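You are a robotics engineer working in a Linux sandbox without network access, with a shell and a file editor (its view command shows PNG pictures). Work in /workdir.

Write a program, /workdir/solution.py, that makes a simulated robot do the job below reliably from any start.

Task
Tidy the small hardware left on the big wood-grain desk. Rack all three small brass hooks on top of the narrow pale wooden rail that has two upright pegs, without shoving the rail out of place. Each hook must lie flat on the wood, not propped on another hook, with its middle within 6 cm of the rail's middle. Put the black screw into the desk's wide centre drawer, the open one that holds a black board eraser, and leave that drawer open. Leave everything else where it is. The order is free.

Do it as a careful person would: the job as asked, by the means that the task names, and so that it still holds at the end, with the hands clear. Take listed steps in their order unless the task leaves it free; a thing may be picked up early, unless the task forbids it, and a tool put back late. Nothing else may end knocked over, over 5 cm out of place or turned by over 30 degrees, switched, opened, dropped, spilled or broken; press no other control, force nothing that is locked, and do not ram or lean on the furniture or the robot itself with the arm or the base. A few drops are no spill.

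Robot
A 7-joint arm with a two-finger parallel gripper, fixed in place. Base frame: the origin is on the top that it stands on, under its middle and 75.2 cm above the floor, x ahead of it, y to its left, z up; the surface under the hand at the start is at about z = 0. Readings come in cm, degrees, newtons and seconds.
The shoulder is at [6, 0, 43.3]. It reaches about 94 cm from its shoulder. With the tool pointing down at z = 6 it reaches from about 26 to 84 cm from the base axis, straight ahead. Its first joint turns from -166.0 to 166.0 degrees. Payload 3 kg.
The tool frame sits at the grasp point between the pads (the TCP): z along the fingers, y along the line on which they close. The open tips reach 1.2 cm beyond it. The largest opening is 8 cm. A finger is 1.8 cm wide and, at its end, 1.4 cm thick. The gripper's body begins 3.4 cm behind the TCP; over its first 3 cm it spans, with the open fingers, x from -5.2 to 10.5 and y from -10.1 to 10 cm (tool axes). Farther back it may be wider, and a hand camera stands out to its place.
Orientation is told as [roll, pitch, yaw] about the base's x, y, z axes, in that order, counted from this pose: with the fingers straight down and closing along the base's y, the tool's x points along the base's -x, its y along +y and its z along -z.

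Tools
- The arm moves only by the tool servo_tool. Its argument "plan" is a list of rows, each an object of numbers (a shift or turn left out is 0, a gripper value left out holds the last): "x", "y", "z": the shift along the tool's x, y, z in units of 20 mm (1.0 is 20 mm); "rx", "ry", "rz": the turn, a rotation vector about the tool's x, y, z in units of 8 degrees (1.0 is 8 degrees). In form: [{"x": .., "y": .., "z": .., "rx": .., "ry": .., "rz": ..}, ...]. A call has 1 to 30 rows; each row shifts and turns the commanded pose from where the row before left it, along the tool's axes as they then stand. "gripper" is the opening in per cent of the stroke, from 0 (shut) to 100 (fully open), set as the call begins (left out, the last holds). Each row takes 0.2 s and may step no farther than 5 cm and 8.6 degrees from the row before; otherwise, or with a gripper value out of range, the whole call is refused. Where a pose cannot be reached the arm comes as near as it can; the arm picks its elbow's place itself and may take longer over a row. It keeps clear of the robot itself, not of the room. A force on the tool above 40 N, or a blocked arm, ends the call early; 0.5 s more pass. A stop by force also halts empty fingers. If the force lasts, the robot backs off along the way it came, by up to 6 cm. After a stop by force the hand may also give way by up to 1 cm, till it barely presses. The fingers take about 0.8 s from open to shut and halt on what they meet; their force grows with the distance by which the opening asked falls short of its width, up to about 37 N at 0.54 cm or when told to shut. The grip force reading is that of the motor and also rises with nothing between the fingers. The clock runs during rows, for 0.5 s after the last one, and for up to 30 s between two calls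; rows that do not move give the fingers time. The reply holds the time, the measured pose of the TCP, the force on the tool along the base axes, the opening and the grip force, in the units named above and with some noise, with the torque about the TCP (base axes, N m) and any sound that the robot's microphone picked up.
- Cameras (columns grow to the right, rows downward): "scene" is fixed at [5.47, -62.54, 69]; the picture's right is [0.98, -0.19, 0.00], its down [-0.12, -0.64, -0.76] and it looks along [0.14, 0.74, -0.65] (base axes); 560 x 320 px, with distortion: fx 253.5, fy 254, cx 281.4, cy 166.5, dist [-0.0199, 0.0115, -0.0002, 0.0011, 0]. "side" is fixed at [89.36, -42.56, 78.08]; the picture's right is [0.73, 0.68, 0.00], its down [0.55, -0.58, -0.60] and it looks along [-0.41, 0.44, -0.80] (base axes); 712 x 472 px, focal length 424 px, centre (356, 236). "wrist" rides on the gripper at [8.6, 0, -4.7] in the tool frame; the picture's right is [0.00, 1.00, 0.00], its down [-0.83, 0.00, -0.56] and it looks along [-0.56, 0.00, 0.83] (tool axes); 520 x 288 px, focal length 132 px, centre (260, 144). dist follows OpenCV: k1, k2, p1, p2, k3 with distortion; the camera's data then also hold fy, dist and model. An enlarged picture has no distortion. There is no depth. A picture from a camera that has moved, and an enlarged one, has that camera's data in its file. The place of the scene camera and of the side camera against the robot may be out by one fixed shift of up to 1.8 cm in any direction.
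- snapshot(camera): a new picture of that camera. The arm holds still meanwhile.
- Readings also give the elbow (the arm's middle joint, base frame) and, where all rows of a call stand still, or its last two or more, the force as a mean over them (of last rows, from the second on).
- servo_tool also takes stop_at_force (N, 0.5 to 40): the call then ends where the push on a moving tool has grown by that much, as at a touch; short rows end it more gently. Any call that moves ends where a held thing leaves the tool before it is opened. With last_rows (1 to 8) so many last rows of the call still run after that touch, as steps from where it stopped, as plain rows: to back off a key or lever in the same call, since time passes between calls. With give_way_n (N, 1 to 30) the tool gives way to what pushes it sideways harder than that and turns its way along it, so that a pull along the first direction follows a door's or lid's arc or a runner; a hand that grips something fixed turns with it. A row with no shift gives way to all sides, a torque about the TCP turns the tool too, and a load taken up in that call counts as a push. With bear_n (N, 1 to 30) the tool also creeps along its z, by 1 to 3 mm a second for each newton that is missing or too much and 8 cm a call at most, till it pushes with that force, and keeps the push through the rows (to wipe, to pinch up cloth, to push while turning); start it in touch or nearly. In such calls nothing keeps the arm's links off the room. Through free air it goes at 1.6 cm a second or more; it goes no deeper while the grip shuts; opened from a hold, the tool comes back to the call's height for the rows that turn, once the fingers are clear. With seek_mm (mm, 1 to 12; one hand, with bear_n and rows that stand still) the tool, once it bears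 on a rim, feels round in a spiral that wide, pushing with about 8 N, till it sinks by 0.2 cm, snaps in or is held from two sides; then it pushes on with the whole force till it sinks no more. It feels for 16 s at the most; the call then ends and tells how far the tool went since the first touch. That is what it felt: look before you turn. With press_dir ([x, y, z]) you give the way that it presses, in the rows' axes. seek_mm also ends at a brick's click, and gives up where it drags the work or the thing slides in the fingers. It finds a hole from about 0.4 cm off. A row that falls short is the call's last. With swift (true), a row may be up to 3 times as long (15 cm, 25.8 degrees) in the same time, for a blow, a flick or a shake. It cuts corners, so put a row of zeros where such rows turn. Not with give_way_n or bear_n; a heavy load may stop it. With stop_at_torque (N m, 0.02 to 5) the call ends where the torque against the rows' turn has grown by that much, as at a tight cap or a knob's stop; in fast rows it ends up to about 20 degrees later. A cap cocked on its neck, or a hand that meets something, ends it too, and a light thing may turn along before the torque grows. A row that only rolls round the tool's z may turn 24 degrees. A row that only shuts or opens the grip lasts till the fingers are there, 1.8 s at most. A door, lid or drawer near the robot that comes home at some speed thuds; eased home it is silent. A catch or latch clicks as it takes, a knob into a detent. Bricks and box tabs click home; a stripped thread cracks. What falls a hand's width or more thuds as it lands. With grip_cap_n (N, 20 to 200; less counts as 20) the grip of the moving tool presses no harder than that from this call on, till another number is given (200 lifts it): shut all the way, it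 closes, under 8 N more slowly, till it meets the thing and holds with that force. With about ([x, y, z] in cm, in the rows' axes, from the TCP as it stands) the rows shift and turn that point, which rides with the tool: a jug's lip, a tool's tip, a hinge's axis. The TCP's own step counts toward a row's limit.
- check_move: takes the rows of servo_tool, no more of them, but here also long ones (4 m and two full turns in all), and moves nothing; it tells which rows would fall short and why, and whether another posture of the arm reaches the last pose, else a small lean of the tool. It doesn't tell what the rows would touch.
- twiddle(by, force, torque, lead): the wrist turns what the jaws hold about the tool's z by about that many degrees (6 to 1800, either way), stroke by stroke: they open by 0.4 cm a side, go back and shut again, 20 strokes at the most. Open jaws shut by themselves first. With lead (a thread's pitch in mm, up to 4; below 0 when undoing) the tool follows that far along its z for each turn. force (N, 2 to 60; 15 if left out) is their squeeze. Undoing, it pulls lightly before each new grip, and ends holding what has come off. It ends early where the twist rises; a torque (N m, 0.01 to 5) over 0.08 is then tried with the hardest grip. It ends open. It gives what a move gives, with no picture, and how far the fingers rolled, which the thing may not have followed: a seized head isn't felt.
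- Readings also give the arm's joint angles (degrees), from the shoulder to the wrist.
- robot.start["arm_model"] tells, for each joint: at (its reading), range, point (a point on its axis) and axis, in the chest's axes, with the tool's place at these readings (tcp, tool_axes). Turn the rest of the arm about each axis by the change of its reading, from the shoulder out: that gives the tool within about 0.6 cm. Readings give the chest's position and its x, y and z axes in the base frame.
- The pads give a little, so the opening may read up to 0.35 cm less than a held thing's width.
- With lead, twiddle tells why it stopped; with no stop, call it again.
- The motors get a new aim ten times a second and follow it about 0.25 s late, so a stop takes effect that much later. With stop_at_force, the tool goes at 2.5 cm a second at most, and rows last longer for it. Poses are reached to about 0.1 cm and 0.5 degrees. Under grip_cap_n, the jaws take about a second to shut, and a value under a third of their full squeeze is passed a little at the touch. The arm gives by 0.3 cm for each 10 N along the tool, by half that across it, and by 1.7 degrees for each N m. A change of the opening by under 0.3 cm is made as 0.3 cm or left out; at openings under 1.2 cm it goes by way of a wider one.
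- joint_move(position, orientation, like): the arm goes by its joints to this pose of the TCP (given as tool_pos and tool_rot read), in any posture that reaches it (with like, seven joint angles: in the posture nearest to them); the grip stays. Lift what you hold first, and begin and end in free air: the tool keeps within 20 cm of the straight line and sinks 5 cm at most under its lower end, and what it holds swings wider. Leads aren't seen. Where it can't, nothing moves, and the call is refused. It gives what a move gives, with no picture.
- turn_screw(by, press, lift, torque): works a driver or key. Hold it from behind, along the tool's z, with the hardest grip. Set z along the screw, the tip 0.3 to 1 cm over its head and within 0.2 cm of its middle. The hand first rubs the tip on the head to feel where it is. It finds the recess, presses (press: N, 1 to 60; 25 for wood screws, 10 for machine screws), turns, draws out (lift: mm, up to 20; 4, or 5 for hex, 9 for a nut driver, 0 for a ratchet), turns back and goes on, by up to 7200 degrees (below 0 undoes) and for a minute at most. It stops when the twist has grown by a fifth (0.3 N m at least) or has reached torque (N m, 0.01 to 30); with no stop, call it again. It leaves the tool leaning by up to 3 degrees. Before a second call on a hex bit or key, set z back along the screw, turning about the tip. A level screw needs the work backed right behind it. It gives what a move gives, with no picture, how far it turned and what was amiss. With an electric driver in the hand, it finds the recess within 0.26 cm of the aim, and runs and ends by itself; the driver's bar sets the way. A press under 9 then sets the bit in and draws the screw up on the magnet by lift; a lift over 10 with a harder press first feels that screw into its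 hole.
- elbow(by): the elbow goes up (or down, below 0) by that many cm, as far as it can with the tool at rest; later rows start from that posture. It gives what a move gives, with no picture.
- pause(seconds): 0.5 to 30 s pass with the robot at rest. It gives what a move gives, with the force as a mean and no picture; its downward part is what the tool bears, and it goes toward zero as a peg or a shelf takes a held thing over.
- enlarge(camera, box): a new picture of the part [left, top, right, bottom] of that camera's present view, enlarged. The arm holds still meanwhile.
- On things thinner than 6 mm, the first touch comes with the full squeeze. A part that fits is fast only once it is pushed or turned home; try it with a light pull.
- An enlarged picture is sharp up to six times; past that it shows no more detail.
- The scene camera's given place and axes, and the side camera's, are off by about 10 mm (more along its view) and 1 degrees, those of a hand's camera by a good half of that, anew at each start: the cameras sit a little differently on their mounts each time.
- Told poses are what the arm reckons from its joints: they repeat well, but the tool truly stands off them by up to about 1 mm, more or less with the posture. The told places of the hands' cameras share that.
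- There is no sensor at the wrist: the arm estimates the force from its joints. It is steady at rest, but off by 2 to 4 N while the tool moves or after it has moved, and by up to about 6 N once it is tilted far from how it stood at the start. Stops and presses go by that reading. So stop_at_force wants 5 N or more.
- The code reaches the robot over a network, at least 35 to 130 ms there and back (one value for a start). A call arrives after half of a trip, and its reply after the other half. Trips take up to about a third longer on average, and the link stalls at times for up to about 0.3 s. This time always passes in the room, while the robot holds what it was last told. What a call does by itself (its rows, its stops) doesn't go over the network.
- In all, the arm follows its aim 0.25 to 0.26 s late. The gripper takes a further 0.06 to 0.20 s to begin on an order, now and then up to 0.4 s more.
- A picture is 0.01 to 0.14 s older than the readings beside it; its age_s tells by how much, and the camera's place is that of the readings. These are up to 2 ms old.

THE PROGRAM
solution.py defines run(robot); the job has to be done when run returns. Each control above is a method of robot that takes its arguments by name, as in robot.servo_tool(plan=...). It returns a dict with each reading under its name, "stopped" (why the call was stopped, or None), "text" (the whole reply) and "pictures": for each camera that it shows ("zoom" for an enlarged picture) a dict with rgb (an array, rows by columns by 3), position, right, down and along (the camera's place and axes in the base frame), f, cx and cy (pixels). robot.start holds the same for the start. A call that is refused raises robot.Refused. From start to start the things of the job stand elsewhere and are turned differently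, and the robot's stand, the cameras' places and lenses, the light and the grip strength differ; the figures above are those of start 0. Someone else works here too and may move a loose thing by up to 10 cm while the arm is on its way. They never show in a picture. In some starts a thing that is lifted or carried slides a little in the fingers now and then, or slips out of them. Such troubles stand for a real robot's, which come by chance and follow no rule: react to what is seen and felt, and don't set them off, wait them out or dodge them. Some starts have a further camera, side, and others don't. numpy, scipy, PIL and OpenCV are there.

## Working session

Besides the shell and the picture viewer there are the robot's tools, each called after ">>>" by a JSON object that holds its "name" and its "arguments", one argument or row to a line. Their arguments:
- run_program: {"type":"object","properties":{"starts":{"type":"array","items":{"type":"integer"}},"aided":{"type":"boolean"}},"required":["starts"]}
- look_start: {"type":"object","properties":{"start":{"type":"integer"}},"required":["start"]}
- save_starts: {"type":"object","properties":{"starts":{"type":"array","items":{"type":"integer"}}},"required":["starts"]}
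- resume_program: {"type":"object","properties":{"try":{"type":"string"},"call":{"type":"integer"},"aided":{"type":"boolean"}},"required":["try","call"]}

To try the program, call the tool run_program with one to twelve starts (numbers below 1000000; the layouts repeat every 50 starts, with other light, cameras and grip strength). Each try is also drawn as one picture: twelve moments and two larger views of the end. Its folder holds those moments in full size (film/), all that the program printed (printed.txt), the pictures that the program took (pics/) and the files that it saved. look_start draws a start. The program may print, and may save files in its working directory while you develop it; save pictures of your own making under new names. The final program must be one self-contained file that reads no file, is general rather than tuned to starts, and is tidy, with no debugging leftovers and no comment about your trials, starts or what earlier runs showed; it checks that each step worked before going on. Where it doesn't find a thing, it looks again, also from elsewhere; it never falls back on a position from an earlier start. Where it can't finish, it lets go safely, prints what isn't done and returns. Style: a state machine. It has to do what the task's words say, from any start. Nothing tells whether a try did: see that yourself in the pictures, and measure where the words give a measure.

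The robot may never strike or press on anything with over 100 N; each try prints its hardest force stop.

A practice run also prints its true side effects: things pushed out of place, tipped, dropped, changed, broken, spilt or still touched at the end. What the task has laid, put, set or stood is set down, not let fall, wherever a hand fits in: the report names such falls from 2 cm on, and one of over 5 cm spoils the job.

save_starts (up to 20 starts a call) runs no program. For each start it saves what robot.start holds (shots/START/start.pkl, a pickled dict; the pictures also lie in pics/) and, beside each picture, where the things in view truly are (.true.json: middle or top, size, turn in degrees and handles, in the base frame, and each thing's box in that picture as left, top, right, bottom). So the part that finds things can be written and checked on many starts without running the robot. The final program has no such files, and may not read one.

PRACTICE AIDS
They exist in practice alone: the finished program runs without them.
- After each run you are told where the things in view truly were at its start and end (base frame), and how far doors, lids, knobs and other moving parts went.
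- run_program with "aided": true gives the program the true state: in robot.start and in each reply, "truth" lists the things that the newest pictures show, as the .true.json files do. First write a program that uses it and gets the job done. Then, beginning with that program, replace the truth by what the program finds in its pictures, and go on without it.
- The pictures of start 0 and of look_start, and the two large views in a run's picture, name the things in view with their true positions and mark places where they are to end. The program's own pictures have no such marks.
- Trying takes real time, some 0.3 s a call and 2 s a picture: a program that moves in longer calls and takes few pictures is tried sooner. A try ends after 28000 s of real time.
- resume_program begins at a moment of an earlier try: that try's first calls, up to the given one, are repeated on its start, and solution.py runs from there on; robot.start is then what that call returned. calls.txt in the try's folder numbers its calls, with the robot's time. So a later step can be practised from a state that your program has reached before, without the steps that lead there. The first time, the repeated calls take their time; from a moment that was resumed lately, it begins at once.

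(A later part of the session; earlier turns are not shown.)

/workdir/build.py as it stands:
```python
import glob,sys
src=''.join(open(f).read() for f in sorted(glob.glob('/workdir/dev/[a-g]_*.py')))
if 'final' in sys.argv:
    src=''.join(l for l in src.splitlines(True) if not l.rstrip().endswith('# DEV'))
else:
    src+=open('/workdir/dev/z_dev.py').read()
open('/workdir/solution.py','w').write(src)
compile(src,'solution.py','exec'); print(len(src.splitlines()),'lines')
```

```bash
cd /workdir && cp solution.py final_022.py && python build.py && cat dev/z_dev.py | head -60
```

```text
1700 lines


import time as _time, traceback as _tb
np.set_printoptions(precision=2, suppress=True, linewidth=250)
HOOK.name, SCREW.name = 'hook', 'screw'
_LOG = []
_PICS = [0]
def note(*a):
    _LOG.append(' '.join(str(x) for x in a).replace('array', '').replace('np.float64', '').replace('np.float32', ''))
def note_error():
    note('ERROR', _tb.format_exc()[-700:])
def note_picture():
    _PICS[0] += 1; note('  [pic %d]' % _PICS[0])
def note_reading(arm, options):
    r = arm.reading
    note('   t%.1f' % r['clock'], arm.pose, 'w%.2f' % r['grip_width'], 'F', np.round(r['wrist_force'], 1), 'q', np.round(r['joint angles']).astype(int), options or '', r['stopped'] or '', r.get('sound') or '')

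def run(robot):
    job = Job(robot); t = _time.time()
    try:
        job.run()
    except Exception:
        note_error(); print(_tb.format_exc()[-500:])
    finally:
        open('log.txt', 'w').write('\n'.join(_LOG))
    print(' '.join('%s:%d' % (k.name[:9], v) for k, v in job.visits.items()), 'slips', sum('SLIPPED' in l for l in _LOG), 'real %.0f' % (_time.time() - t))
```

>>> {"name": "run_program", "arguments": {
  "starts": [47]
}}

```text
start 47: the program ran to its end; ended at 231 s after 142 calls; force stops 0; side effects: none; picture: runs/023_start47/film.png
truly, at the start (base frame, cm): cup hook middle [55.1, 5.0, 0.2], turned -125.0 degrees; dowel rail middle [49.7, 44.9, 1.5], turned -147.0 degrees; cup hook middle [43.3, 17.7, 0.2], turned 20.0 degrees; cup hook middle [78.8, 26.2, 0.2], turned 62.0 degrees; cabinet screw middle [61.3, 18.6, 0.5], turned 11.0 degrees; center drawer top [74.2, -3.6, -8.7], turned 45.0 degrees; AAA battery middle [35.0, 4.6, 0.5], turned 45.0 degrees; board eraser middle [65.8, -14.9, -7.2], turned 53.0 degrees; center drawer middle [72.6, -1.9, -8.2], slid to 24.0 (shut 0.0, open 30.0)
truly, at the end (base frame, cm): cup hook middle [47.0, 43.3, 3.2], turned 124.0 degrees; dowel rail middle [49.7, 44.9, 1.5], turned -147.0 degrees; cup hook middle [52.5, 46.9, 3.2], turned 124.0 degrees; cup hook middle [49.7, 45.1, 3.2], turned 124.0 degrees; cabinet screw middle [75.4, -5.3, -8.2], turned 135.0 degrees; center drawer top [74.2, -3.6, -8.7], turned 45.0 degrees; center drawer middle [72.6, -1.9, -8.2], slid to 24.0 (shut 0.0, open 30.0); board eraser middle [65.8, -14.9, -7.2], turned 53.0 degrees
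truly, parts that move: center drawer slides from 0 (shut) to 300 (open) mm: 240 at the start, 240 to 240 on the way, 240 at the end; left rail dowel slides from 0 (shut) to 12 (open) mm: 0 at the start, 0 to 0 on the way, 0 at the end; right rail dowel slides from 0 (shut) to 12 (open) mm: 0 at the start, 0 to 0 on the way, 0 at the end; right top drawer slides from 0 (shut) to 380 (open) mm: 98 at the start, 98 to 98 on the way, 98 at the end
Done: three hooks on the rail, the screw in the drawer.
FIND_DRAW:1 SURVEY:1 CHOOSE:7 LOCATE:4 PICK:4 STOW:1 CHECK_DRA:2 CHECK_RAI:4 RACK:3 slips 0 real 732
```

```bash
cd /workdir && cp final_022.py solution.py && grep -n "stop_at_force\|gripper': 0\|^[A-Z_]\+" runs/023_start47/log.txt | cut -c1-270 | head -70; paste <(cut -d' ' -f1,2 runs/022_start47/calls.txt) <(cut -d' ' -f2,4 runs/023_start47/calls.txt) | awk '{d=$2-p; e=$3-q; p=$2; q=$3; if ((d-e)>0.25 || (e-d)>0.25) print $1, d, e, $4}'
```

```text
81:   t70.0 [61.13 18.57  1.9  11.1   0.    0.  ] w2.40 F [-0.7 -0.5  1.6] q [ 19  51   0 111   0  18   8] {'stop_at_force': 10}  
84:   t74.5 [61.17 18.6   1.23 11.1  -0.1  -0.02] w2.40 F [-0.2 -1.9  1.9] q [ 19  52   0 110   0  18   8] {'stop_at_force': 5} stopped in row 15: the force on the tool changed by as much as was asked; the commanded pose now lies on the row's line, as far along as the t
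86:   t75.9 [61.17 18.6   1.23 11.1  -0.1  -0.02] w0.78 F [-0.1 -1.9  1.7] q [ 19  52   0 110   0  18   8] {'gripper': 0}  
101:   t87.7 [ 75.66  -5.37  -6.82 135.5    0.     0.  ] w0.78 F [-0.3 -1.8 -0.1] q [ -19   82   19   65  -32   38 -125] {'stop_at_force': 10}  
104:   t92.3 [ 75.56  -5.47  -7.47 135.     0.     0.  ] w0.78 F [ 0.8 -2.2  0.1] q [ -18   83   19   64  -32   38 -125] {'stop_at_force': 5} stopped in row 16: the force on the tool changed by as much as was asked; the commanded pose now lies on the row's line, as far 
143:   t114.8 [42.03 17.17  1.84 20.2   0.01 -0.32] w2.13 F [ 0.8 -0.8  1.1] q [ 26  41   0 145   0  -6   6] {'stop_at_force': 10}  
146:   t119.2 [42.01 17.15  1.24 20.2   0.25  0.2 ] w2.13 F [ 0.6 -1.7  0.9] q [ 25  42   0 144   0  -7   5] {'stop_at_force': 5} stopped in row 14: the force on the tool changed by as much as was asked; the commanded pose now lies on the row's line, as far along as the
148:   t120.6 [42.01 17.15  1.24 20.2   0.25  0.2 ] w0.24 F [ 0.6 -1.5  0.9] q [ 25  42   0 144   0  -7   5] {'gripper': 0}  
165:   t131.5 [ 53.5   45.83   4.88 123.5    0.03   0.14] w0.24 F [ 2.5 -1.2  1. ] q [ 30  57  14  94 -23  32 -66] {'stop_at_force': 10}  
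168:   t135.8 [ 53.36  45.82   4.24 123.5    0.25  -0.56] w0.24 F [ 0.1 -1.6  2.1] q [ 31  58  14  93 -23  32 -65] {'stop_at_force': 5} stopped in row 14: the force on the tool changed by as much as was asked; the commanded pose now lies on the row's line, as far along 
199:   t152.1 [78.08 24.88  1.94 62.32  4.61  9.21] w2.11 F [-1.3 -1.7  0.2] q [ 14  75   7  62   2  36 -49] {'stop_at_force': 10}  
202:   t156.7 [78.2  24.94  1.37 61.91  4.53  8.69] w2.11 F [-0.6 -2.9  1.3] q [ 14  76   6  60   2  37 -48] {'stop_at_force': 5} stopped in row 15: the force on the tool changed by as much as was asked; the commanded pose now lies on the row's line, as far along as the
204:   t158.1 [78.2  24.94  1.37 61.91  4.53  8.69] w0.24 F [-0.3 -2.6  1. ] q [ 14  76   6  60   2  37 -48] {'gripper': 0}  
221:   t168.6 [ 50.45  43.91   4.96 123.11  -5.71   8.57] w0.24 F [ 1.4 -2.4  0.2] q [ 24  54  19 104 -12  24 -77] {'stop_at_force': 10}  
224:   t173.4 [ 50.54  43.94   4.34 123.61  -5.78   8.52] w0.24 F [-2.  -5.5  9.6] q [ 24  55  19 104 -13  24 -77] {'stop_at_force': 5} stopped in row 17: the force on the tool changed by as much as was asked; the commanded pose now lies on the row's line, as far along 
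255:   t190.2 [55.87  6.14  1.92 55.2   0.25 -0.17] w2.11 F [ 0.4 -1.8  1.2] q [  7  45   0 127   0   7 -48] {'stop_at_force': 10}  
258:   t194.4 [55.87  6.16  1.27 55.2  -0.22  0.03] w2.11 F [ 0.5 -0.9  3.1] q [  7  46   0 126   0   7 -48] {'stop_at_force': 5} stopped in row 13: the force on the tool changed by as much as was asked; the commanded pose now lies on the row's line, as far along as the
260:   t195.7 [55.87  6.15  1.27 55.2  -0.16  0.47] w0.24 F [ 0.5 -2.4  2.8] q [  6  46   1 126   0   7 -49] {'gripper': 0}  
277:   t211.1 [ 47.75  42.08   4.84 -56.9   -0.03  -0.14] w0.24 F [ 0.2 -1.4  1.3] q [ 66  51 -19 109  35  26  79] {'stop_at_force': 10}  
280:   t215.9 [ 47.83  42.16   4.24 -56.4    0.06  -0.08] w0.24 F [ 0.1 -0.7  1.5] q [ 66  52 -18 108  35  25  79] {'stop_at_force': 5} stopped in row 16: the force on the tool changed by as much as was asked; the commanded pose now lies on the row's line, as far along 
35 12.3 11.7 servo_tool
78 1.9 1.2 servo_tool
79 2.8 2.1 servo_tool
81 3.7 3.4 servo_tool
86 1.5 1.2 servo_tool
93 1 1.5 servo_tool
106 3.5 3.8 servo_tool
114 2.8 2.2 joint_move
118 2.2 1.5 servo_tool
125 2.9 3.5 servo_tool
128 5.6 6.3 servo_tool
142 2.3 2 servo_tool
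```

```bash
cd /workdir && grep -h -i "40 N\|above 40\|over 40" runs/0{1,2}*/log.txt | cut -c1-330 | head -20; echo; grep -h -B2 -A3 -i "40 N" runs/021_start188/log.txt | cut -c1-330
```

```text
   t83.6 [ 24.79 -10.4    1.52   4.5  -29.91  -2.35] w2.35 F [0.4 0.9 1.1] q [ -8  39 -12 158 -19  12  -4] {'stop_at_force': 5} stopped in row 14: the force on the tool passed its limit at 40 N (the readings are from after the stop); the commanded pose is now the measured one 
   t71.3 [  24.58   11.66    1.37 -143.81   -7.81   -5.59] w2.38 F [ 0.7 -0.6  2.2] q [  53   48  -27  160  -55  -24 -133] {'stop_at_force': 5} stopped in row 14: the force on the tool passed its limit at 40 N (the readings are from after the stop); the commanded pose is now the measured one 
   t221.2 [ 42.98   0.87   1.25 -37.6    0.     0.  ] w2.18 F [ 1.5 -0.5 -0.1] q [  1  42   0 149  -1 -11  40] {'stop_at_force': 5} stopped in row 14: the force on the tool passed its limit at 40 N (the readings are from after the stop); the commanded pose is now the measured one 
   t158.3 [33.   45.    1.23 88.4   0.01  0.2 ] w2.16 F [-0.2  0.2  1.2] q [ 58  48   1 122  -3  10 -27] {'stop_at_force': 5} stopped in row 13: the force on the tool passed its limit at 40 N (the readings are from after the stop); the commanded pose is now the measured one 
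   t91.7 [ 24.84 -10.37   1.55   5.1  -29.88  -2.67] w2.41 F [ 0.  -1.   0.8] q [-23  38  -5 155 -46  18  15] {'stop_at_force': 5} stopped in row 14: the force on the tool passed its limit at 40 N (the readings are from after the stop); the commanded pose is now the measured one 
   t216.1 [47.61 29.12  1.24 69.9  -0.07 -0.19] w2.14 F [ 0.   0.8 -0.7] q [ 35  47   0 125   0   8 -35] {'stop_at_force': 5} stopped in row 13: the force on the tool passed its limit at 40 N (the readings are from after the stop); the commanded pose is now the measured one 

go [ 47.63  29.16   1.85 429.91   0.     0.  ]
   t212.9 [47.65 29.15  1.85 69.9   0.38  0.18] w2.14 F [-0.6  0.  -0.7] q [ 35  46   0 126   0   8 -35]   
   t216.1 [47.61 29.12  1.24 69.9  -0.07 -0.19] w2.14 F [ 0.   0.8 -0.7] q [ 35  47   0 125   0   8 -35] {'stop_at_force': 5} stopped in row 13: the force on the tool passed its limit at 40 N (the readings are from after the stop); the commanded pose is now the measured one 
touch True [-0.02 -0.04 -0.01] early 0.00
   t217.5 [47.61 29.12  1.25 69.9  -0.07 -0.19] w0.24 F [-0.2  1.1 -1.1] q [ 35  47   0 125   0   8 -35] {'gripper': 0}  
   t218.7 [47.61 29.12  1.25 69.9  -0.07 -0.19] w0.24 F [-0.3  1.1 -1.1] q [ 35  47   0 125   0   8 -35]   
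```

```bash
cd /workdir && cmp solution.py runs/022_start40/solution.py && echo same && sed -n '1396,$p' solution.py; echo; ls runs | sed 's/.*start//' | sort -n | uniq | tr '\n' ' '; ls shots | sort -n | tr '\n' ' '
```

```text
same
            elif rail := fit_rail(view, scene.rail):
                scene.move_rail(rail)
                scene.observe(view, rail, RAIL_HALF + 2.0, 0.07, (RAIL_TOP,))
                return True
        return False

    def choose(self):
        """Take the likeliest part that isn't in its place; when none is wanted, check the work."""
        scene = self.scene
        loose = [part for part in scene.parts if scene.wanted(part) and self.failed_at(part) < 6]
        if loose:
            self.target = max(loose, key=self.urgency)
            near_rail = (np.abs(scene.rail.local(self.target.xy)) < RAIL_HALF + 20.0).all()
            return State.CHECK_RAIL if near_rail and State.CHECK_RAIL not in self.checked else State.LOCATE
        if scene.missing(SCREW) or scene.missing(HOOK):
            return State.SURVEY
        return next((state for state in (State.CHECK_DRAWER, State.CHECK_RAIL) if state not in self.checked),
                    State.FINISH)

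    def urgency(self, part):
        """Sure sightings come first; of these a stray on the rail, then the screw, then hooks near the rail."""
        return (min(part.score / part.shape.sure, 1.1) - 0.15 * self.failed_at(part) + 0.2 * (part.level == RAIL_TOP)
                + 0.1 * (part.shape is SCREW) - 0.001 * np.linalg.norm(part.xy - self.scene.rail.xy))

    def failed_at(self, part):
        return sum(np.linalg.norm(part.xy - xy) < 2.5 for xy in self.failures)

    def locate(self):
        """Hover over the target, measure it, and settle on a hold that the arm can reach."""
        scene, part, arm = self.scene, self.target, self.arm
        self.last_seen = part.xy
        hold = next(ways_to_pick(part, scene.obstacles(part.level, part)), None)
        for _ in range(3):
            region = box_points(Frame(part.xy, 0.0), (4.5, 4.5), part.level)
            if hold:
                arm.travel(above(hold.pose, max(7.5, CARRY_HEIGHT - hold.pose[2])))
                view = self.camera.look(region)
            else:
                view = self.camera.inspect(region, 14.0)
            scene.parts.remove(part)
            scene.observe(view, Frame(part.xy, scene.rail.yaw), 7.0, 0.07, (part.level,),
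                          trust=0.88 if self.failed_at(part) else 1.0)
            same = [p for p in scene.parts
                    if p.shape is part.shape and scene.wanted(p) and np.linalg.norm(p.xy - part.xy) < 3.0]
            if not same:
                self.failures.append(part.xy)
                return State.SEARCH
            part = self.target = min(same, key=lambda p: np.linalg.norm(p.xy - part.xy))
            clutter = find_clutter(view, part, lambda places: scene.zone(view, places, part.level, -0.5))
            obstacles = scene.obstacles(part.level, part, clutter)
            hold = self.first_in_reach(ways_to_pick(part, obstacles))
            if radius(part.xy) > 81 and (hold is None or hold.grasp.cost > 7) and self.visits[State.PULL] < 6:
                self.way_to_pull = self.first_in_reach(ways_to_pull(part, obstacles))
                if self.way_to_pull:
                    return State.PULL
            if hold is None:
                break
            hover = above(hold.pose, arm.pose[2] - hold.pose[2])
            close = np.linalg.norm(hover[:2] - arm.pose[:2]) < 3.0 and abs(spin_of(hover) - spin_of(arm.pose)) < 25
            if close and not arm.twisted:
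                break
        if hold is None:
            self.failures += [part.xy] * 2
            return State.CHOOSE
        self.hold = hold
        return State.PICK

    def first_in_reach(self, ways):
        """The best of these ways that the arm can reach and that is unlike those that have failed."""
        fresh = (way for way in ways if not any(alike(way.pose, pose) for pose in self.bad_poses))
        for way in itertools.islice(fresh, 12):
            if self.arm.can_reach(*self.arm.climb(way.pose, CARRY_HEIGHT)[::-1], way.pose):
                return way
            self.bad_poses.append(way.pose)
        return None

    def search(self):
        """Look round the place where a part was last known to be."""
        self.arm.set_opening(FULL_OPENING)
        region = Frame(self.last_seen, azimuth(self.last_seen))
        view = self.camera.inspect(box_points(region, (14.0, 16.0), 0.0), 26.0)
        if np.linalg.norm(self.scene.rail.xy - region.xy) < 30 and not self.measure_rail():
            return State.SURVEY
        self.scene.observe(view, region, (18.0, 26.0), 0.1, (0.0, DRAWER_FLOOR), trust=0.8)
        return State.CHOOSE

    def pull(self):
        """Draw a part that lies too far off for a sure hold nearer with the fingertips, then measure it anew."""
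        arm, way = self.arm, self.way_to_pull
        arm.set_opening(0.0)
        arm.travel(above(way.pose, CARRY_HEIGHT - way.pose[2]))
        height = arm.touch_down(way.pose)
        if height is not None and abs(height) < 0.25:
            z = arm.pose[2] - 0.2
            arm.servo(rows_between(arm.path([way.stop(0, z), way.stop(1, z)], step=0.4)) + [{}])
            self.target.xy = self.target.xy + way.shift / 2
        else:
            self.bad_poses.append(way.pose)
        self.release(0.0)
        return State.LOCATE

    def pick(self):
        """Feel down to the surface, shut the fingers on the part and lift it."""
        arm, hold = self.arm, self.hold
        self.checked.clear()
        arm.go(above(hold.pose, arm.pose[2] - hold.pose[2]), opening=hold.opening)
        height = arm.touch_down(hold.pose)
        if height is None or height > 0.3 or not arm.close_on(hold.grasp.width):
            self.failures.append(hold.part.xy)
            self.bad_poses.append(hold.pose)
            self.release(hold.opening)
            return State.CHOOSE
        self.scene.parts.remove(hold.part)
        self.hold = hold.closed()
        arm.go(*arm.climb(arm.pose, self.carry_height()))
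        return State.RACK if hold.part.shape is HOOK else State.STOW

    def carry_height(self):
        return CARRY_HEIGHT + max(self.hold.overhang(pitch) for pitch in (0, -15))

    def set_down(self, hold):
        """Lower the held part onto its place and let go; tells whether the surface was felt there."""
        arm, early = self.arm, self.hold.overhang(hold.pitch)
        height = arm.touch_down(hold.pose, early)
        if height is None or height > early + 1.3:
            self.bad_poses.append(hold.pose)
            arm.go(*arm.climb(arm.pose, self.carry_height()))
            return False
        self.scene.parts.append(hold.part)
        self.release(hold.opening)
        return True

    def release(self, opening):
        """Ease off the surface, open only so far, rise clear, then open fully."""
        self.arm.servo([dict(z=-0.04)])
        self.arm.set_opening(opening)
        self.arm.go(*self.arm.climb(self.arm.pose, CARRY_HEIGHT))
        self.arm.set_opening(FULL_OPENING)

    def rack(self):
        """Carry the hook to the rail and lay it in a free place."""
        scene, height = self.scene, self.carry_height()
        if not self.measure_rail(height):
            return State.RECOVER
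        hold = self.first_in_reach(ways_to_rack(self.hold, scene.rail, scene.on_rail(), scene.obstacles(RAIL_TOP)))
        if hold is None:
            return State.RECOVER
        self.arm.travel(above(hold.pose, height - hold.pose[2]), height)
        if self.set_down(hold):
            return State.CHECK_RAIL
        return State.RACK if self.visits[State.RACK] % 4 else State.RECOVER

    def stow(self):
        """Carry the screw to the drawer and lay it on the floor there."""
        hold = self.bring_over_drawer()
        if hold is None:
            return State.RECOVER
        self.last_seen = hold.part.xy
        if self.set_down(hold):
            self.scene.screw_fell = False
            return State.CHECK_DRAWER
        return State.STOW if self.visits[State.STOW] % 3 else State.RECOVER

    def bring_over_drawer(self):
        """Keep over the desk till the place is seen to be free, then go low over it; returns the hold there."""
        scene, height = self.scene, self.carry_height()
        drawer = scene.drawer
        for _ in range(3):
            hold = self.first_in_reach(ways_to_stow(self.hold, drawer, scene.obstacles(DRAWER_FLOOR)))
            if hold is None:
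                return None
            self.arm.travel(self.in_line(hold.pose, -4.0, height), height)
            eraser = find_eraser(self.camera.look(), drawer.edge, drawer.length)
            if eraser is None or np.linalg.norm(eraser.frame.xy - drawer.eraser.frame.xy) < 2.0:
                break
            drawer.eraser = eraser
        low, obstacles = above(hold.pose, 3.8), scene.obstacles(DRAWER_FLOOR)
        stops = [self.in_line(hold.pose, 4.5, height - CARRY_HEIGHT + 2.5), low]
        if any(obstacles.crowding(pose, hold.opening) > 4.0 for pose in self.arm.path(stops, step=1.0)):
            stops = [above(hold.pose, height - hold.pose[2]), above(hold.pose, 6.0), low]
        self.arm.go(*stops)
        return hold

    def in_line(self, pose, out, z):
        """The pose, moved square to the desk's edge till it is so far out from it, at height z."""
        edge = self.scene.drawer.edge
        return into_reach(np.array([*edge.place([out, edge.local(pose)[1]]), *pose[2:]]), z)

    def check_rail(self):
        if not self.measure_rail():
            return State.SURVEY
        self.checked.add(State.CHECK_RAIL)
        return State.CHOOSE

    def check_drawer(self):
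        drawer = self.scene.drawer
        half = (drawer.length / 2, DRAWER_HALF)
        floor = Frame(drawer.edge.place([half[0], 0]), drawer.edge.yaw)
        for z in (20.0, 28.0):
            view = self.camera.inspect(box_points(floor, half, DRAWER_FLOOR), z)
            drawer.eraser = find_eraser(view, drawer.edge, drawer.length) or drawer.eraser
            self.scene.observe(view, floor, np.add(half, 2.0), 0.1, (DRAWER_FLOOR,))
            if not self.scene.missing(SCREW):
                break
        self.checked.add(State.CHECK_DRAWER)
        return State.CHOOSE

    def put_back(self):
        """Lay the held part where it was taken from, or failing that on whatever is under the hand."""
        arm, hold, height = self.arm, self.hold, self.carry_height()
        with contextlib.suppress(Hindered):
            arm.travel(above(hold.pose, height - hold.pose[2]), height)
            self.set_down(hold)
        if arm.holding:
            arm.feel_along([arm.pose - (0, 0, arm.pose[2] - DRAWER_FLOOR, 0, 0, 0)], step=0.2, force=5)
            self.release(hold.opening)
        self.last_seen = arm.pose[:2]

    def recover(self):
        """After a hindered move: rise, lay down what is held, and look again."""
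        self.arm.go(above(self.arm.pose, max(12.0 - self.arm.pose[2], 2.0)))
        if self.arm.holding:
            self.put_back()
        if self.scene.drawer is None:
            return State.FIND_DRAWER
        if self.scene.rail is None or self.last_seen is None:
            return State.SURVEY
        self.failures.append(self.last_seen)
        return State.SEARCH

    def finish(self):
        """Leave the hand empty and high over the desk, and say how the job stands."""
        try:
            if self.arm.holding:
                self.put_back()
            self.arm.go(*self.arm.climb(self.arm.pose, 25.0), into_reach(self.arm.pose, max(self.arm.pose[2], 25.0)))
        except (Slipped, Hindered, self.arm.robot.Refused):
            print("The hand couldn't be cleared.")
        hooks, screw = self.scene.missing(HOOK), self.scene.missing(SCREW)
        if hooks:
            print(f"Not done: {hooks} of the three hooks not seen racked on the rail.")
        if screw:
            print("Not done: the screw is not seen in the drawer.")
        elif self.scene.screw_fell:
            print("Not done well: the screw fell into the drawer and couldn't be taken up again to be set down.")
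        elif not hooks:
            print("Done: three hooks on the rail, the screw in the drawer.")


def run(robot):
    Job(robot).run()

0 1 2 3 4 5 6 7 8 9 10 11 12 13 14 15 16 17 18 19 20 21 22 23 24 25 26 27 28 29 30 31 32 33 34 35 36 37 38 39 40 41 42 43 44 45 46 47 48 49 53 54 56 58 62 64 67 68 71 73 74 75 77 78 80 83 84 89 108 125 130 137 150 151 152 155 157 159 160 163 165 169 172 188 0 1 2 3 4 5 6 7 8 9 10 11 12 13 14 15 16 17 18 19 20 21 22 23 24 25 26 27 28 29 30 31 32 33 34 35 36 37 38 39 
```

>>> {"name": "run_program", "arguments": {
  "starts": [1203,2311,3417,4522,5629,6734,7840,8943,9046,10147,11248,12349]
}}

```text
start 1203: the program ran to its end; ended at 227 s after 141 calls; force stops 0; side effects: none; picture: runs/024_start1203/film.png
truly, at the start (base frame, cm): cup hook middle [63.5, 54.0, 0.2], turned -96.0 degrees; dowel rail middle [55.4, 30.5, 1.5], turned 101.0 degrees; cup hook middle [54.9, 52.0, 0.2], turned 69.0 degrees; cup hook middle [32.7, 44.1, 0.2], turned -112.0 degrees; cabinet screw middle [51.3, 15.6, 0.5], turned -159.0 degrees; center drawer top [21.2, 49.5, -8.7], turned -135.0 degrees; right rail dowel middle [53.9, 38.4, 3.6], slid to 0.0 (shut 0.0, open 1.2); center drawer middle [22.9, 47.8, -8.2], slid to 24.0 (shut 0.0, open 30.0); left rail dowel middle [56.9, 22.7, 3.6], slid to 0.0 (shut 0.0, open 1.2); board eraser middle [29.7, 60.8, -7.2], turned -127.0 degrees
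truly, at the end (base frame, cm): cup hook middle [55.5, 29.9, 3.2], turned 11.0 degrees; dowel rail middle [55.4, 30.5, 1.5], turned 101.0 degrees; cup hook middle [56.6, 26.7, 3.2], turned 11.0 degrees; cup hook middle [54.9, 33.2, 3.2], turned 10.0 degrees; cabinet screw middle [15.5, 55.5, -8.2], turned -45.0 degrees; center drawer top [21.2, 49.5, -8.7], turned -135.0 degrees; board eraser middle [29.7, 60.8, -7.2], turned -127.0 degrees; center drawer middle [22.9, 47.8, -8.2], slid to 24.0 (shut 0.0, open 30.0)
truly, parts that move: right rail dowel slides from 0 (shut) to 12 (open) mm: 0 at the start, 0 to 0 on the way, 0 at the end; center drawer slides from 0 (shut) to 300 (open) mm: 240 at the start, 240 to 240 on the way, 240 at the end; left rail dowel slides from 0 (shut) to 12 (open) mm: 0 at the start, 0 to 0 on the way, 0 at the end; left top drawer slides from 0 (shut) to 380 (open) mm: 78 at the start, 78 to 78 on the way, 78 at the end; left middle drawer slides from 0 (shut) to 380 (open) mm: 170 at the start, 170 to 170 on the way, 170 at the end
Done: three hooks on the rail, the screw in the drawer.

start 2311: the program ran to its end; ended at 247 s after 144 calls; force stops 0; side effects: none; picture: runs/024_start2311/film.png
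truly, at the start (base frame, cm): cup hook middle [65.5, 38.5, 0.2], turned 126.0 degrees; dowel rail middle [73.1, 11.5, 1.5], turned 103.0 degrees; cup hook middle [48.3, 15.9, 0.2], turned 108.0 degrees; cup hook middle [29.4, 28.7, 0.2], turned -86.0 degrees; cabinet screw middle [33.8, 22.9, 0.5], turned 171.0 degrees; center drawer top [24.7, 53.0, -8.7], turned -135.0 degrees; right rail dowel middle [71.3, 19.3, 3.6], slid to 0.0 (shut 0.0, open 1.2); AAA battery middle [70.8, 38.1, 0.5], turned -135.0 degrees; left rail dowel middle [74.9, 3.7, 3.6], slid to 0.0 (shut 0.0, open 1.2)
truly, at the end (base frame, cm): cup hook middle [74.0, 8.3, 3.2], turned 13.0 degrees; dowel rail middle [73.1, 11.5, 1.5], turned 103.0 degrees; cup hook middle [73.2, 11.6, 3.2], turned 13.0 degrees; cup hook middle [72.4, 14.9, 3.2], turned 13.0 degrees; cabinet screw middle [19.0, 59.4, -8.2], turned 136.0 degrees; center drawer top [24.7, 53.0, -8.7], turned -135.0 degrees; board eraser middle [33.2, 64.4, -7.2], turned -127.0 degrees; center drawer middle [26.4, 51.4, -8.2], slid to 24.0 (shut 0.0, open 30.0)
truly, parts that move: right rail dowel slides from 0 (shut) to 12 (open) mm: 0 at the start, 0 to 0 on the way, 0 at the end; left rail dowel slides from 0 (shut) to 12 (open) mm: 0 at the start, 0 to 0 on the way, 0 at the end; center drawer slides from 0 (shut) to 300 (open) mm: 240 at the start, 240 to 240 on the way, 240 at the end; right top drawer slides from 0 (shut) to 380 (open) mm: 98 at the start, 98 to 98 on the way, 98 at the end; left top drawer slides from 0 (shut) to 380 (open) mm: 78 at the start, 78 to 78 on the way, 78 at the end
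Done: three hooks on the rail, the screw in the drawer.

start 3417: the program ran to its end; ended at 238 s after 143 calls; force stops 0; side effects: none; picture: runs/024_start3417/film.png
truly, at the start (base frame, cm): cup hook middle [78.4, -0.1, 0.2], turned 98.0 degrees; dowel rail middle [58.4, -5.2, 1.5], turned -103.0 degrees; cup hook middle [42.8, -8.5, 0.2], turned -3.0 degrees; cup hook middle [26.5, 12.7, 0.2], turned -44.0 degrees; cabinet screw middle [25.7, 5.8, 0.5], turned 28.0 degrees; center drawer top [55.0, 20.0, -8.7], turned 180.0 degrees; left rail dowel middle [60.1, 2.6, 3.6], slid to 0.0 (shut 0.0, open 1.2); center drawer middle [55.0, 17.6, -8.2], slid to 24.0 (shut 0.0, open 30.0); board eraser middle [69.0, 22.0, -7.2], turned -172.0 degrees
truly, at the end (base frame, cm): cup hook middle [58.7, -5.3, 3.2], turned -12.0 degrees; dowel rail middle [58.4, -5.2, 1.5], turned -103.0 degrees; cup hook middle [57.8, -8.6, 3.2], turned -13.0 degrees; cup hook middle [59.1, -1.9, 3.2], turned -13.0 degrees; cabinet screw middle [55.7, 23.0, -8.2], turned 90.0 degrees; center drawer top [55.0, 20.0, -8.7], turned 180.0 degrees; board eraser middle [69.0, 22.0, -7.2], turned -172.0 degrees; center drawer middle [55.0, 17.6, -8.2], slid to 24.0 (shut 0.0, open 30.0); left rail dowel middle [60.1, 2.6, 3.6], slid to 0.0 (shut 0.0, open 1.2); AAA battery middle [77.0, 5.8, 0.5], turned 180.0 degrees
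truly, parts that move: left rail dowel slides from 0 (shut) to 12 (open) mm: 0 at the start, 0 to 0 on the way, 0 at the end; center drawer slides from 0 (shut) to 300 (open) mm: 240 at the start, 240 to 240 on the way, 240 at the end; right rail dowel slides from 0 (shut) to 12 (open) mm: 0 at the start, 0 to 0 on the way, 0 at the end; right top drawer slides from 0 (shut) to 380 (open) mm: 98 at the start, 98 to 98 on the way, 98 at the end; right middle drawer slides from 0 (shut) to 380 (open) mm: 165 at the start, 165 to 165 on the way, 165 at the end; left top drawer slides from 0 (shut) to 380 (open) mm: 78 at the start, 78 to 78 on the way, 78 at the end; left middle drawer slides from 0 (shut) to 380 (open) mm: 170 at the start, 170 to 170 on the way, 170 at the end
Done: three hooks on the rail, the screw in the drawer.

start 4522: the program ran to its end; ended at 266 s after 160 calls; force stops 0; side effects: none; picture: runs/024_start4522/film.png
truly, at the start (base frame, cm): cup hook middle [51.6, 4.9, 0.2], turned 70.0 degrees; dowel rail middle [40.3, -6.9, 1.5], turned -100.0 degrees; cup hook middle [48.5, 0.0, 0.2], turned 0.0 degrees; cup hook middle [24.4, -11.1, 0.2], turned -19.0 degrees; cabinet screw middle [26.4, -19.2, 0.5], turned -164.0 degrees; center drawer top [60.0, 20.0, -8.7], turned 180.0 degrees; left rail dowel middle [41.7, 1.0, 3.6], slid to 0.0 (shut 0.0, open 1.2); right rail dowel middle [38.8, -14.8, 3.6], slid to 0.0 (shut 0.0, open 1.2); AAA battery middle [70.4, -7.0, 0.5], turned 180.0 degrees; center drawer middle [60.0, 17.6, -8.2], slid to 24.0 (shut 0.0, open 30.0)
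truly, at the end (base frame, cm): cup hook middle [39.9, -10.3, 3.2], turned -10.0 degrees; dowel rail middle [40.3, -6.9, 1.5], turned -100.0 degrees; cup hook middle [40.4, -6.8, 3.2], turned -10.0 degrees; cup hook middle [40.8, -3.3, 3.2], turned -10.0 degrees; cabinet screw middle [60.7, 22.6, -8.2], turned 91.0 degrees; center drawer top [60.0, 20.0, -8.7], turned 180.0 degrees; board eraser middle [74.0, 22.0, -7.2], turned -172.0 degrees; center drawer middle [60.0, 17.6, -8.2], slid to 24.0 (shut 0.0, open 30.0); left rail dowel middle [41.7, 1.0, 3.6], slid to 0.0 (shut 0.0, open 1.2)
truly, parts that move: left rail dowel slides from 0 (shut) to 12 (open) mm: 0 at the start, 0 to 0 on the way, 0 at the end; right rail dowel slides from 0 (shut) to 12 (open) mm: 0 at the start, 0 to 0 on the way, 0 at the end; center drawer slides from 0 (shut) to 300 (open) mm: 240 at the start, 240 to 240 on the way, 240 at the end; right top drawer slides from 0 (shut) to 380 (open) mm: 98 at the start, 98 to 98 on the way, 98 at the end; right middle drawer slides from 0 (shut) to 380 (open) mm: 165 at the start, 165 to 165 on the way, 165 at the end
Done: three hooks on the rail, the screw in the drawer.

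start 5629: the program ran to its end; ended at 228 s after 141 calls; force stops 0; side effects: none; picture: runs/024_start5629/film.png
truly, at the start (base frame, cm): cup hook middle [44.7, 62.7, 0.2], turned -64.0 degrees; dowel rail middle [42.6, 34.2, 1.5], turned -86.0 degrees; cup hook middle [27.1, 43.4, 0.2], turned -158.0 degrees; cup hook middle [17.0, 34.4, 0.2], turned 55.0 degrees; cabinet screw middle [24.5, 11.6, 0.5], turned -143.0 degrees; center drawer top [24.7, 53.0, -8.7], turned -135.0 degrees; center drawer middle [26.4, 51.4, -8.2], slid to 24.0 (shut 0.0, open 30.0); left rail dowel middle [42.0, 42.2, 3.6], slid to 0.0 (shut 0.0, open 1.2); board eraser middle [33.2, 64.4, -7.2], turned -127.0 degrees; right rail dowel middle [43.1, 26.3, 3.6], slid to 0.0 (shut 0.0, open 1.2); AAA battery middle [49.8, 59.1, 0.5], turned -135.0 degrees
truly, at the end (base frame, cm): cup hook middle [42.1, 37.8, 3.2], turned -176.0 degrees; dowel rail middle [42.6, 34.2, 1.5], turned -86.0 degrees; cup hook middle [42.7, 30.7, 3.2], turned -176.0 degrees; cup hook middle [42.6, 34.3, 3.2], turned -176.0 degrees; cabinet screw middle [19.0, 59.7, -8.2], turned 135.0 degrees; center drawer top [24.7, 53.0, -8.7], turned -135.0 degrees; board eraser middle [33.2, 64.4, -7.2], turned -127.0 degrees; center drawer middle [26.4, 51.4, -8.2], slid to 24.0 (shut 0.0, open 30.0); left rail dowel middle [42.0, 42.2, 3.6], slid to 0.0 (shut 0.0, open 1.2); AAA battery middle [49.8, 59.1, 0.5], turned -135.0 degrees
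truly, parts that move: center drawer slides from 0 (shut) to 300 (open) mm: 240 at the start, 240 to 240 on the way, 240 at the end; left rail dowel slides from 0 (shut) to 12 (open) mm: 0 at the start, 0 to 0 on the way, 0 at the end; right rail dowel slides from 0 (shut) to 12 (open) mm: 0 at the start, 0 to 0 on the way, 0 at the end; right top drawer slides from 0 (shut) to 380 (open) mm: 98 at the start, 98 to 98 on the way, 98 at the end; right middle drawer slides from 0 (shut) to 380 (open) mm: 165 at the start, 165 to 165 on the way, 165 at the end; left top drawer slides from 0 (shut) to 380 (open) mm: 78 at the start, 78 to 78 on the way, 78 at the end; left middle drawer slides from 0 (shut) to 380 (open) mm: 170 at the start, 170 to 170 on the way, 170 at the end
Done: three hooks on the rail, the screw in the drawer.

start 6734: the program ran to its end; ended at 231 s after 143 calls; force stops 0; side effects: none; picture: runs/024_start6734/film.png
truly, at the start (base frame, cm): cup hook middle [67.2, 40.4, 0.2], turned 64.0 degrees; dowel rail middle [57.3, 25.7, 1.5], turned -173.0 degrees; cup hook middle [59.9, 14.0, 0.2], turned 54.0 degrees; cup hook middle [25.1, 37.3, 0.2], turned -164.0 degrees; cabinet screw middle [35.3, 48.0, 0.5], turned 61.0 degrees; center drawer top [60.0, 55.0, -8.7], turned -180.0 degrees; right rail dowel middle [49.4, 24.7, 3.6], slid to 0.0 (shut 0.0, open 1.2); left rail dowel middle [65.2, 26.7, 3.6], slid to 0.0 (shut 0.0, open 1.2); center drawer middle [60.0, 52.7, -8.2], slid to 24.0 (shut 0.0, open 30.0); right top drawer middle [6.5, 36.2, -10.3], slid to 9.8 (shut 0.0, open 38.0)
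truly, at the end (base frame, cm): cup hook middle [57.5, 25.9, 3.2], turned 97.0 degrees; dowel rail middle [57.3, 25.7, 1.5], turned -173.0 degrees; cup hook middle [60.8, 26.2, 3.2], turned 97.0 degrees; cup hook middle [54.0, 25.5, 3.2], turned 97.0 degrees; cabinet screw middle [48.1, 60.1, -8.2], turned -109.0 degrees; center drawer top [60.0, 55.0, -8.7], turned -180.0 degrees; center drawer middle [60.0, 52.7, -8.2], slid to 24.0 (shut 0.0, open 30.0); board eraser middle [74.0, 57.0, -7.2], turned -172.0 degrees; right rail dowel middle [49.4, 24.7, 3.6], slid to 0.0 (shut 0.0, open 1.2); left rail dowel middle [65.2, 26.7, 3.6], slid to 0.0 (shut 0.0, open 1.2)
truly, parts that move: right rail dowel slides from 0 (shut) to 12 (open) mm: 0 at the start, 0 to 0 on the way, 0 at the end; left rail dowel slides from 0 (shut) to 12 (open) mm: 0 at the start, 0 to 0 on the way, 0 at the end; center drawer slides from 0 (shut) to 300 (open) mm: 240 at the start, 240 to 240 on the way, 240 at the end; right top drawer slides from 0 (shut) to 380 (open) mm: 98 at the start, 98 to 98 on the way, 98 at the end; right middle drawer slides from 0 (shut) to 380 (open) mm: 165 at the start, 165 to 165 on the way, 165 at the end
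Done: three hooks on the rail, the screw in the drawer.

start 7840: the program ran to its end; ended at 222 s after 137 calls; force stops 0; side effects: none; picture: runs/024_start7840/film.png
truly, at the start (base frame, cm): cup hook middle [31.6, 37.0, 0.2], turned -81.0 degrees; dowel rail middle [26.3, 55.1, 1.5], turned 92.0 degrees; cup hook middle [33.5, 60.9, 0.2], turned -98.0 degrees; cup hook middle [18.9, 72.4, 0.2], turned 142.0 degrees; cabinet screw middle [27.7, 73.0, 0.5], turned 81.0 degrees; center drawer top [55.0, 40.0, -8.7], turned 90.0 degrees; left rail dowel middle [26.6, 47.1, 3.6], slid to 0.0 (shut 0.0, open 1.2); AAA battery middle [28.0, 33.2, 0.5], turned 90.0 degrees; right rail dowel middle [26.0, 63.1, 3.6], slid to 0.0 (shut 0.0, open 1.2)
truly, at the end (base frame, cm): cup hook middle [26.4, 55.6, 3.2], turned 2.0 degrees; dowel rail middle [26.3, 55.1, 1.5], turned 92.0 degrees; cup hook middle [27.1, 58.7, 3.2], turned 2.0 degrees; cup hook middle [26.3, 52.1, 3.2], turned 1.0 degrees; cabinet screw middle [57.4, 39.7, -8.2], turned 0.0 degrees; center drawer top [55.0, 40.0, -8.7], turned 90.0 degrees; center drawer middle [52.7, 40.0, -8.2], slid to 24.01 (shut 0.0, open 30.0); board eraser middle [57.0, 26.0, -7.2], turned 98.0 degrees
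truly, parts that move: left rail dowel slides from 0 (shut) to 12 (open) mm: 0 at the start, 0 to 0 on the way, 0 at the end; right rail dowel slides from 0 (shut) to 12 (open) mm: 0 at the start, 0 to 0 on the way, 0 at the end; center drawer slides from 0 (shut) to 300 (open) mm: 240 at the start, 240 to 240.1 on the way, 240.1 at the end; right top drawer slides from 0 (shut) to 380 (open) mm: 98 at the start, 98 to 98 on the way, 98 at the end; right middle drawer slides from 0 (shut) to 380 (open) mm: 165 at the start, 165 to 165 on the way, 165 at the end
Done: three hooks on the rail, the screw in the drawer.

start 8943: the program ran to its end; ended at 291 s after 169 calls; force stops 0; side effects: none; picture: runs/024_start8943/film.png
truly, at the start (base frame, cm): cup hook middle [70.3, 45.8, 0.2], turned -91.0 degrees; dowel rail middle [57.2, 0.8, 1.5], turned -136.0 degrees; cup hook middle [52.1, 22.5, 0.2], turned 73.0 degrees; cup hook middle [24.4, 27.0, 0.2], turned 143.0 degrees; cabinet screw middle [36.8, -5.7, 0.5], turned -73.0 degrees; center drawer top [28.3, 56.6, -8.7], turned -135.0 degrees; center drawer middle [29.9, 54.9, -8.2], slid to 24.0 (shut 0.0, open 30.0); board eraser middle [36.8, 67.9, -7.2], turned -127.0 degrees
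truly, at the end (base frame, cm): cup hook middle [54.7, -1.7, 3.2], turned 134.0 degrees; dowel rail middle [57.2, 0.8, 1.5], turned -136.0 degrees; cup hook middle [59.7, 3.2, 3.2], turned 134.0 degrees; cabinet screw middle [22.4, 62.5, -8.3], turned -42.0 degrees; center drawer top [28.3, 56.6, -8.7], turned -135.0 degrees; board eraser middle [36.8, 67.9, -7.2], turned -127.0 degrees; center drawer middle [29.9, 54.9, -8.2], slid to 24.0 (shut 0.0, open 30.0)
truly, parts that move: center drawer slides from 0 (shut) to 300 (open) mm: 240 at the start, 240 to 240 on the way, 240 at the end; left rail dowel slides from 0 (shut) to 12 (open) mm: 0 at the start, 0 to 0 on the way, 0 at the end; right rail dowel slides from 0 (shut) to 12 (open) mm: 0 at the start, 0 to 0 on the way, 0 at the end; right top drawer slides from 0 (shut) to 380 (open) mm: 98 at the start, 98 to 98 on the way, 98 at the end; right middle drawer slides from 0 (shut) to 380 (open) mm: 165 at the start, 165 to 165 on the way, 165 at the end; left top drawer slides from 0 (shut) to 380 (open) mm: 78 at the start, 78 to 78 on the way, 78 at the end
Done: three hooks on the rail, the screw in the drawer.

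start 9046: the program ran to its end; ended at 261 s after 172 calls; force stops 0; side effects: none; picture: runs/024_start9046/film.png
truly, at the start (base frame, cm): cup hook middle [91.0, 10.1, 0.2], turned 142.0 degrees; dowel rail middle [59.4, -20.8, 1.5], turned 155.0 degrees; cup hook middle [74.5, -4.3, 0.2], turned -44.0 degrees; cup hook middle [51.7, 2.1, 0.2], turned 89.0 degrees; cabinet screw middle [46.8, -3.2, 0.5], turned 175.0 degrees; center drawer top [55.0, 20.0, -8.7], turned 180.0 degrees; right rail dowel middle [52.1, -17.5, 3.6], slid to 0.0 (shut 0.0, open 1.2); left rail dowel middle [66.7, -24.2, 3.6], slid to 0.0 (shut 0.0, open 1.2); AAA battery middle [91.0, -7.0, 0.5], turned 180.0 degrees
truly, at the end (base frame, cm): cup hook middle [56.6, -19.4, 3.2], turned 65.0 degrees; dowel rail middle [59.4, -20.8, 1.5], turned 155.0 degrees; cup hook middle [62.7, -22.1, 3.2], turned 65.0 degrees; cup hook middle [59.7, -20.9, 3.2], turned 66.0 degrees; cabinet screw middle [55.3, 22.5, -8.2], turned 89.0 degrees; center drawer top [55.0, 20.0, -8.7], turned 180.0 degrees; board eraser middle [69.0, 22.0, -7.2], turned -172.0 degrees; center drawer middle [55.0, 17.6, -8.2], slid to 24.0 (shut 0.0, open 30.0)
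truly, parts that move: right rail dowel slides from 0 (shut) to 12 (open) mm: 0 at the start, 0 to 0 on the way, 0 at the end; left rail dowel slides from 0 (shut) to 12 (open) mm: 0 at the start, 0 to 0 on the way, 0 at the end; center drawer slides from 0 (shut) to 300 (open) mm: 240 at the start, 240 to 240 on the way, 240 at the end; left top drawer slides from 0 (shut) to 380 (open) mm: 78 at the start, 78 to 78 on the way, 78 at the end; left middle drawer slides from 0 (shut) to 380 (open) mm: 170 at the start, 170 to 170 on the way, 170 at the end
Done: three hooks on the rail, the screw in the drawer.

start 10147: the program ran to its end; ended at 237 s after 145 calls; force stops 1, the hardest at 40 N; side effects: none; picture: runs/024_start10147/film.png
truly, at the start (base frame, cm): cup hook middle [55.1, 5.0, 0.2], turned -125.0 degrees; dowel rail middle [49.7, 44.9, 1.5], turned -147.0 degrees; cup hook middle [43.3, 17.7, 0.2], turned 20.0 degrees; cup hook middle [78.8, 26.2, 0.2], turned 62.0 degrees; cabinet screw middle [61.3, 18.6, 0.5], turned 11.0 degrees; center drawer top [74.2, -3.6, -8.7], turned 45.0 degrees; AAA battery middle [35.0, 4.6, 0.5], turned 45.0 degrees; right rail dowel middle [43.0, 40.5, 3.6], slid to 0.0 (shut 0.0, open 1.2)
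truly, at the end (base frame, cm): cup hook middle [46.8, 43.0, 3.2], turned 123.0 degrees; dowel rail middle [49.7, 44.9, 1.5], turned -147.0 degrees; cup hook middle [52.6, 47.0, 3.2], turned 123.0 degrees; cup hook middle [49.5, 45.2, 3.2], turned 124.0 degrees; cabinet screw middle [75.5, -5.1, -8.3], turned 135.0 degrees; center drawer top [74.2, -3.6, -8.7], turned 45.0 degrees; center drawer middle [72.6, -1.9, -8.2], slid to 24.0 (shut 0.0, open 30.0); board eraser middle [65.8, -14.9, -7.2], turned 53.0 degrees
truly, parts that move: right rail dowel slides from 0 (shut) to 12 (open) mm: 0 at the start, 0 to 0 on the way, 0 at the end; center drawer slides from 0 (shut) to 300 (open) mm: 240 at the start, 240 to 240 on the way, 240 at the end; left rail dowel slides from 0 (shut) to 12 (open) mm: 0 at the start, 0 to 0 on the way, 0 at the end; right top drawer slides from 0 (shut) to 380 (open) mm: 98 at the start, 98 to 98 on the way, 98 at the end; right middle drawer slides from 0 (shut) to 380 (open) mm: 165 at the start, 165 to 165 on the way, 165 at the end
Done: three hooks on the rail, the screw in the drawer.

start 11248: the program ran to its end; ended at 260 s after 156 calls; force stops 0; side effects: none; picture: runs/024_start11248/film.png
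truly, at the start (base frame, cm): cup hook middle [34.4, 45.1, 0.2], turned -98.0 degrees; dowel rail middle [50.7, 17.9, 1.5], turned -77.0 degrees; cup hook middle [35.4, 26.6, 0.2], turned 81.0 degrees; cup hook middle [27.7, 25.9, 0.2], turned -69.0 degrees; cabinet screw middle [24.5, 11.6, 0.5], turned 140.0 degrees; center drawer top [21.2, 49.5, -8.7], turned -135.0 degrees; right rail dowel middle [52.4, 10.1, 3.6], slid to 0.0 (shut 0.0, open 1.2); left rail dowel middle [48.9, 25.7, 3.6], slid to 0.0 (shut 0.0, open 1.2); AAA battery middle [51.1, 41.2, 0.5], turned -135.0 degrees
truly, at the end (base frame, cm): cup hook middle [50.8, 17.9, 3.2], turned 13.0 degrees; dowel rail middle [50.7, 17.9, 1.5], turned -77.0 degrees; cup hook middle [51.6, 14.4, 3.2], turned 13.0 degrees; cup hook middle [50.0, 21.3, 3.2], turned 13.0 degrees; cabinet screw middle [16.4, 55.3, -8.2], turned 135.0 degrees; center drawer top [21.2, 49.5, -8.7], turned -135.0 degrees; right rail dowel middle [52.4, 10.1, 3.6], slid to 0.0 (shut 0.0, open 1.2); left rail dowel middle [48.9, 25.7, 3.6], slid to 0.0 (shut 0.0, open 1.2); AAA battery middle [51.1, 41.2, 0.5], turned -135.0 degrees
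truly, parts that move: right rail dowel slides from 0 (shut) to 12 (open) mm: 0 at the start, 0 to 0 on the way, 0 at the end; left rail dowel slides from 0 (shut) to 12 (open) mm: 0 at the start, 0 to 0 on the way, 0 at the end; center drawer slides from 0 (shut) to 300 (open) mm: 240 at the start, 240 to 240.1 on the way, 240.1 at the end; right top drawer slides from 0 (shut) to 380 (open) mm: 98 at the start, 98 to 98 on the way, 98 at the end; right middle drawer slides from 0 (shut) to 380 (open) mm: 165 at the start, 165 to 165 on the way, 165 at the end
Done: three hooks on the rail, the screw in the drawer.

start 12349: the program ran to its end; ended at 231 s after 143 calls; force stops 0; side effects: none; picture: runs/024_start12349/film.png
truly, at the start (base frame, cm): cup hook middle [53.4, 62.2, 0.2], turned -30.0 degrees; dowel rail middle [58.5, 30.3, 1.5], turned 135.0 degrees; cup hook middle [65.4, 35.8, 0.2], turned 60.0 degrees; cup hook middle [32.4, 32.7, 0.2], turned -144.0 degrees; cabinet screw middle [51.8, 15.7, 0.5], turned 69.0 degrees; center drawer top [21.2, 49.5, -8.7], turned -135.0 degrees; center drawer middle [22.8, 47.8, -8.2], slid to 24.0 (shut 0.0, open 30.0); board eraser middle [29.7, 60.8, -7.2], turned -127.0 degrees
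truly, at the end (base frame, cm): cup hook middle [58.2, 30.6, 3.2], turned -135.0 degrees; dowel rail middle [58.5, 30.3, 1.5], turned 135.0 degrees; cup hook middle [55.8, 33.5, 3.2], turned 45.0 degrees; cup hook middle [60.7, 28.2, 3.2], turned -135.0 degrees; cabinet screw middle [15.9, 54.7, -8.2], turned 136.0 degrees; center drawer top [21.2, 49.5, -8.7], turned -135.0 degrees; board eraser middle [29.7, 60.8, -7.2], turned -127.0 degrees; center drawer middle [22.8, 47.9, -8.2], slid to 24.0 (shut 0.0, open 30.0)
truly, parts that move: center drawer slides from 0 (shut) to 300 (open) mm: 240 at the start, 240 to 240 on the way, 240 at the end; right rail dowel slides from 0 (shut) to 12 (open) mm: 0 at the start, 0 to 0 on the way, 0 at the end; left rail dowel slides from 0 (shut) to 12 (open) mm: 0 at the start, 0 to 0 on the way, 0 at the end; left top drawer slides from 0 (shut) to 380 (open) mm: 78 at the start, 78 to 78 on the way, 78 at the end; left middle drawer slides from 0 (shut) to 380 (open) mm: 170 at the start, 170 to 170 on the way, 170 at the end
Done: three hooks on the rail, the screw in the drawer.
```

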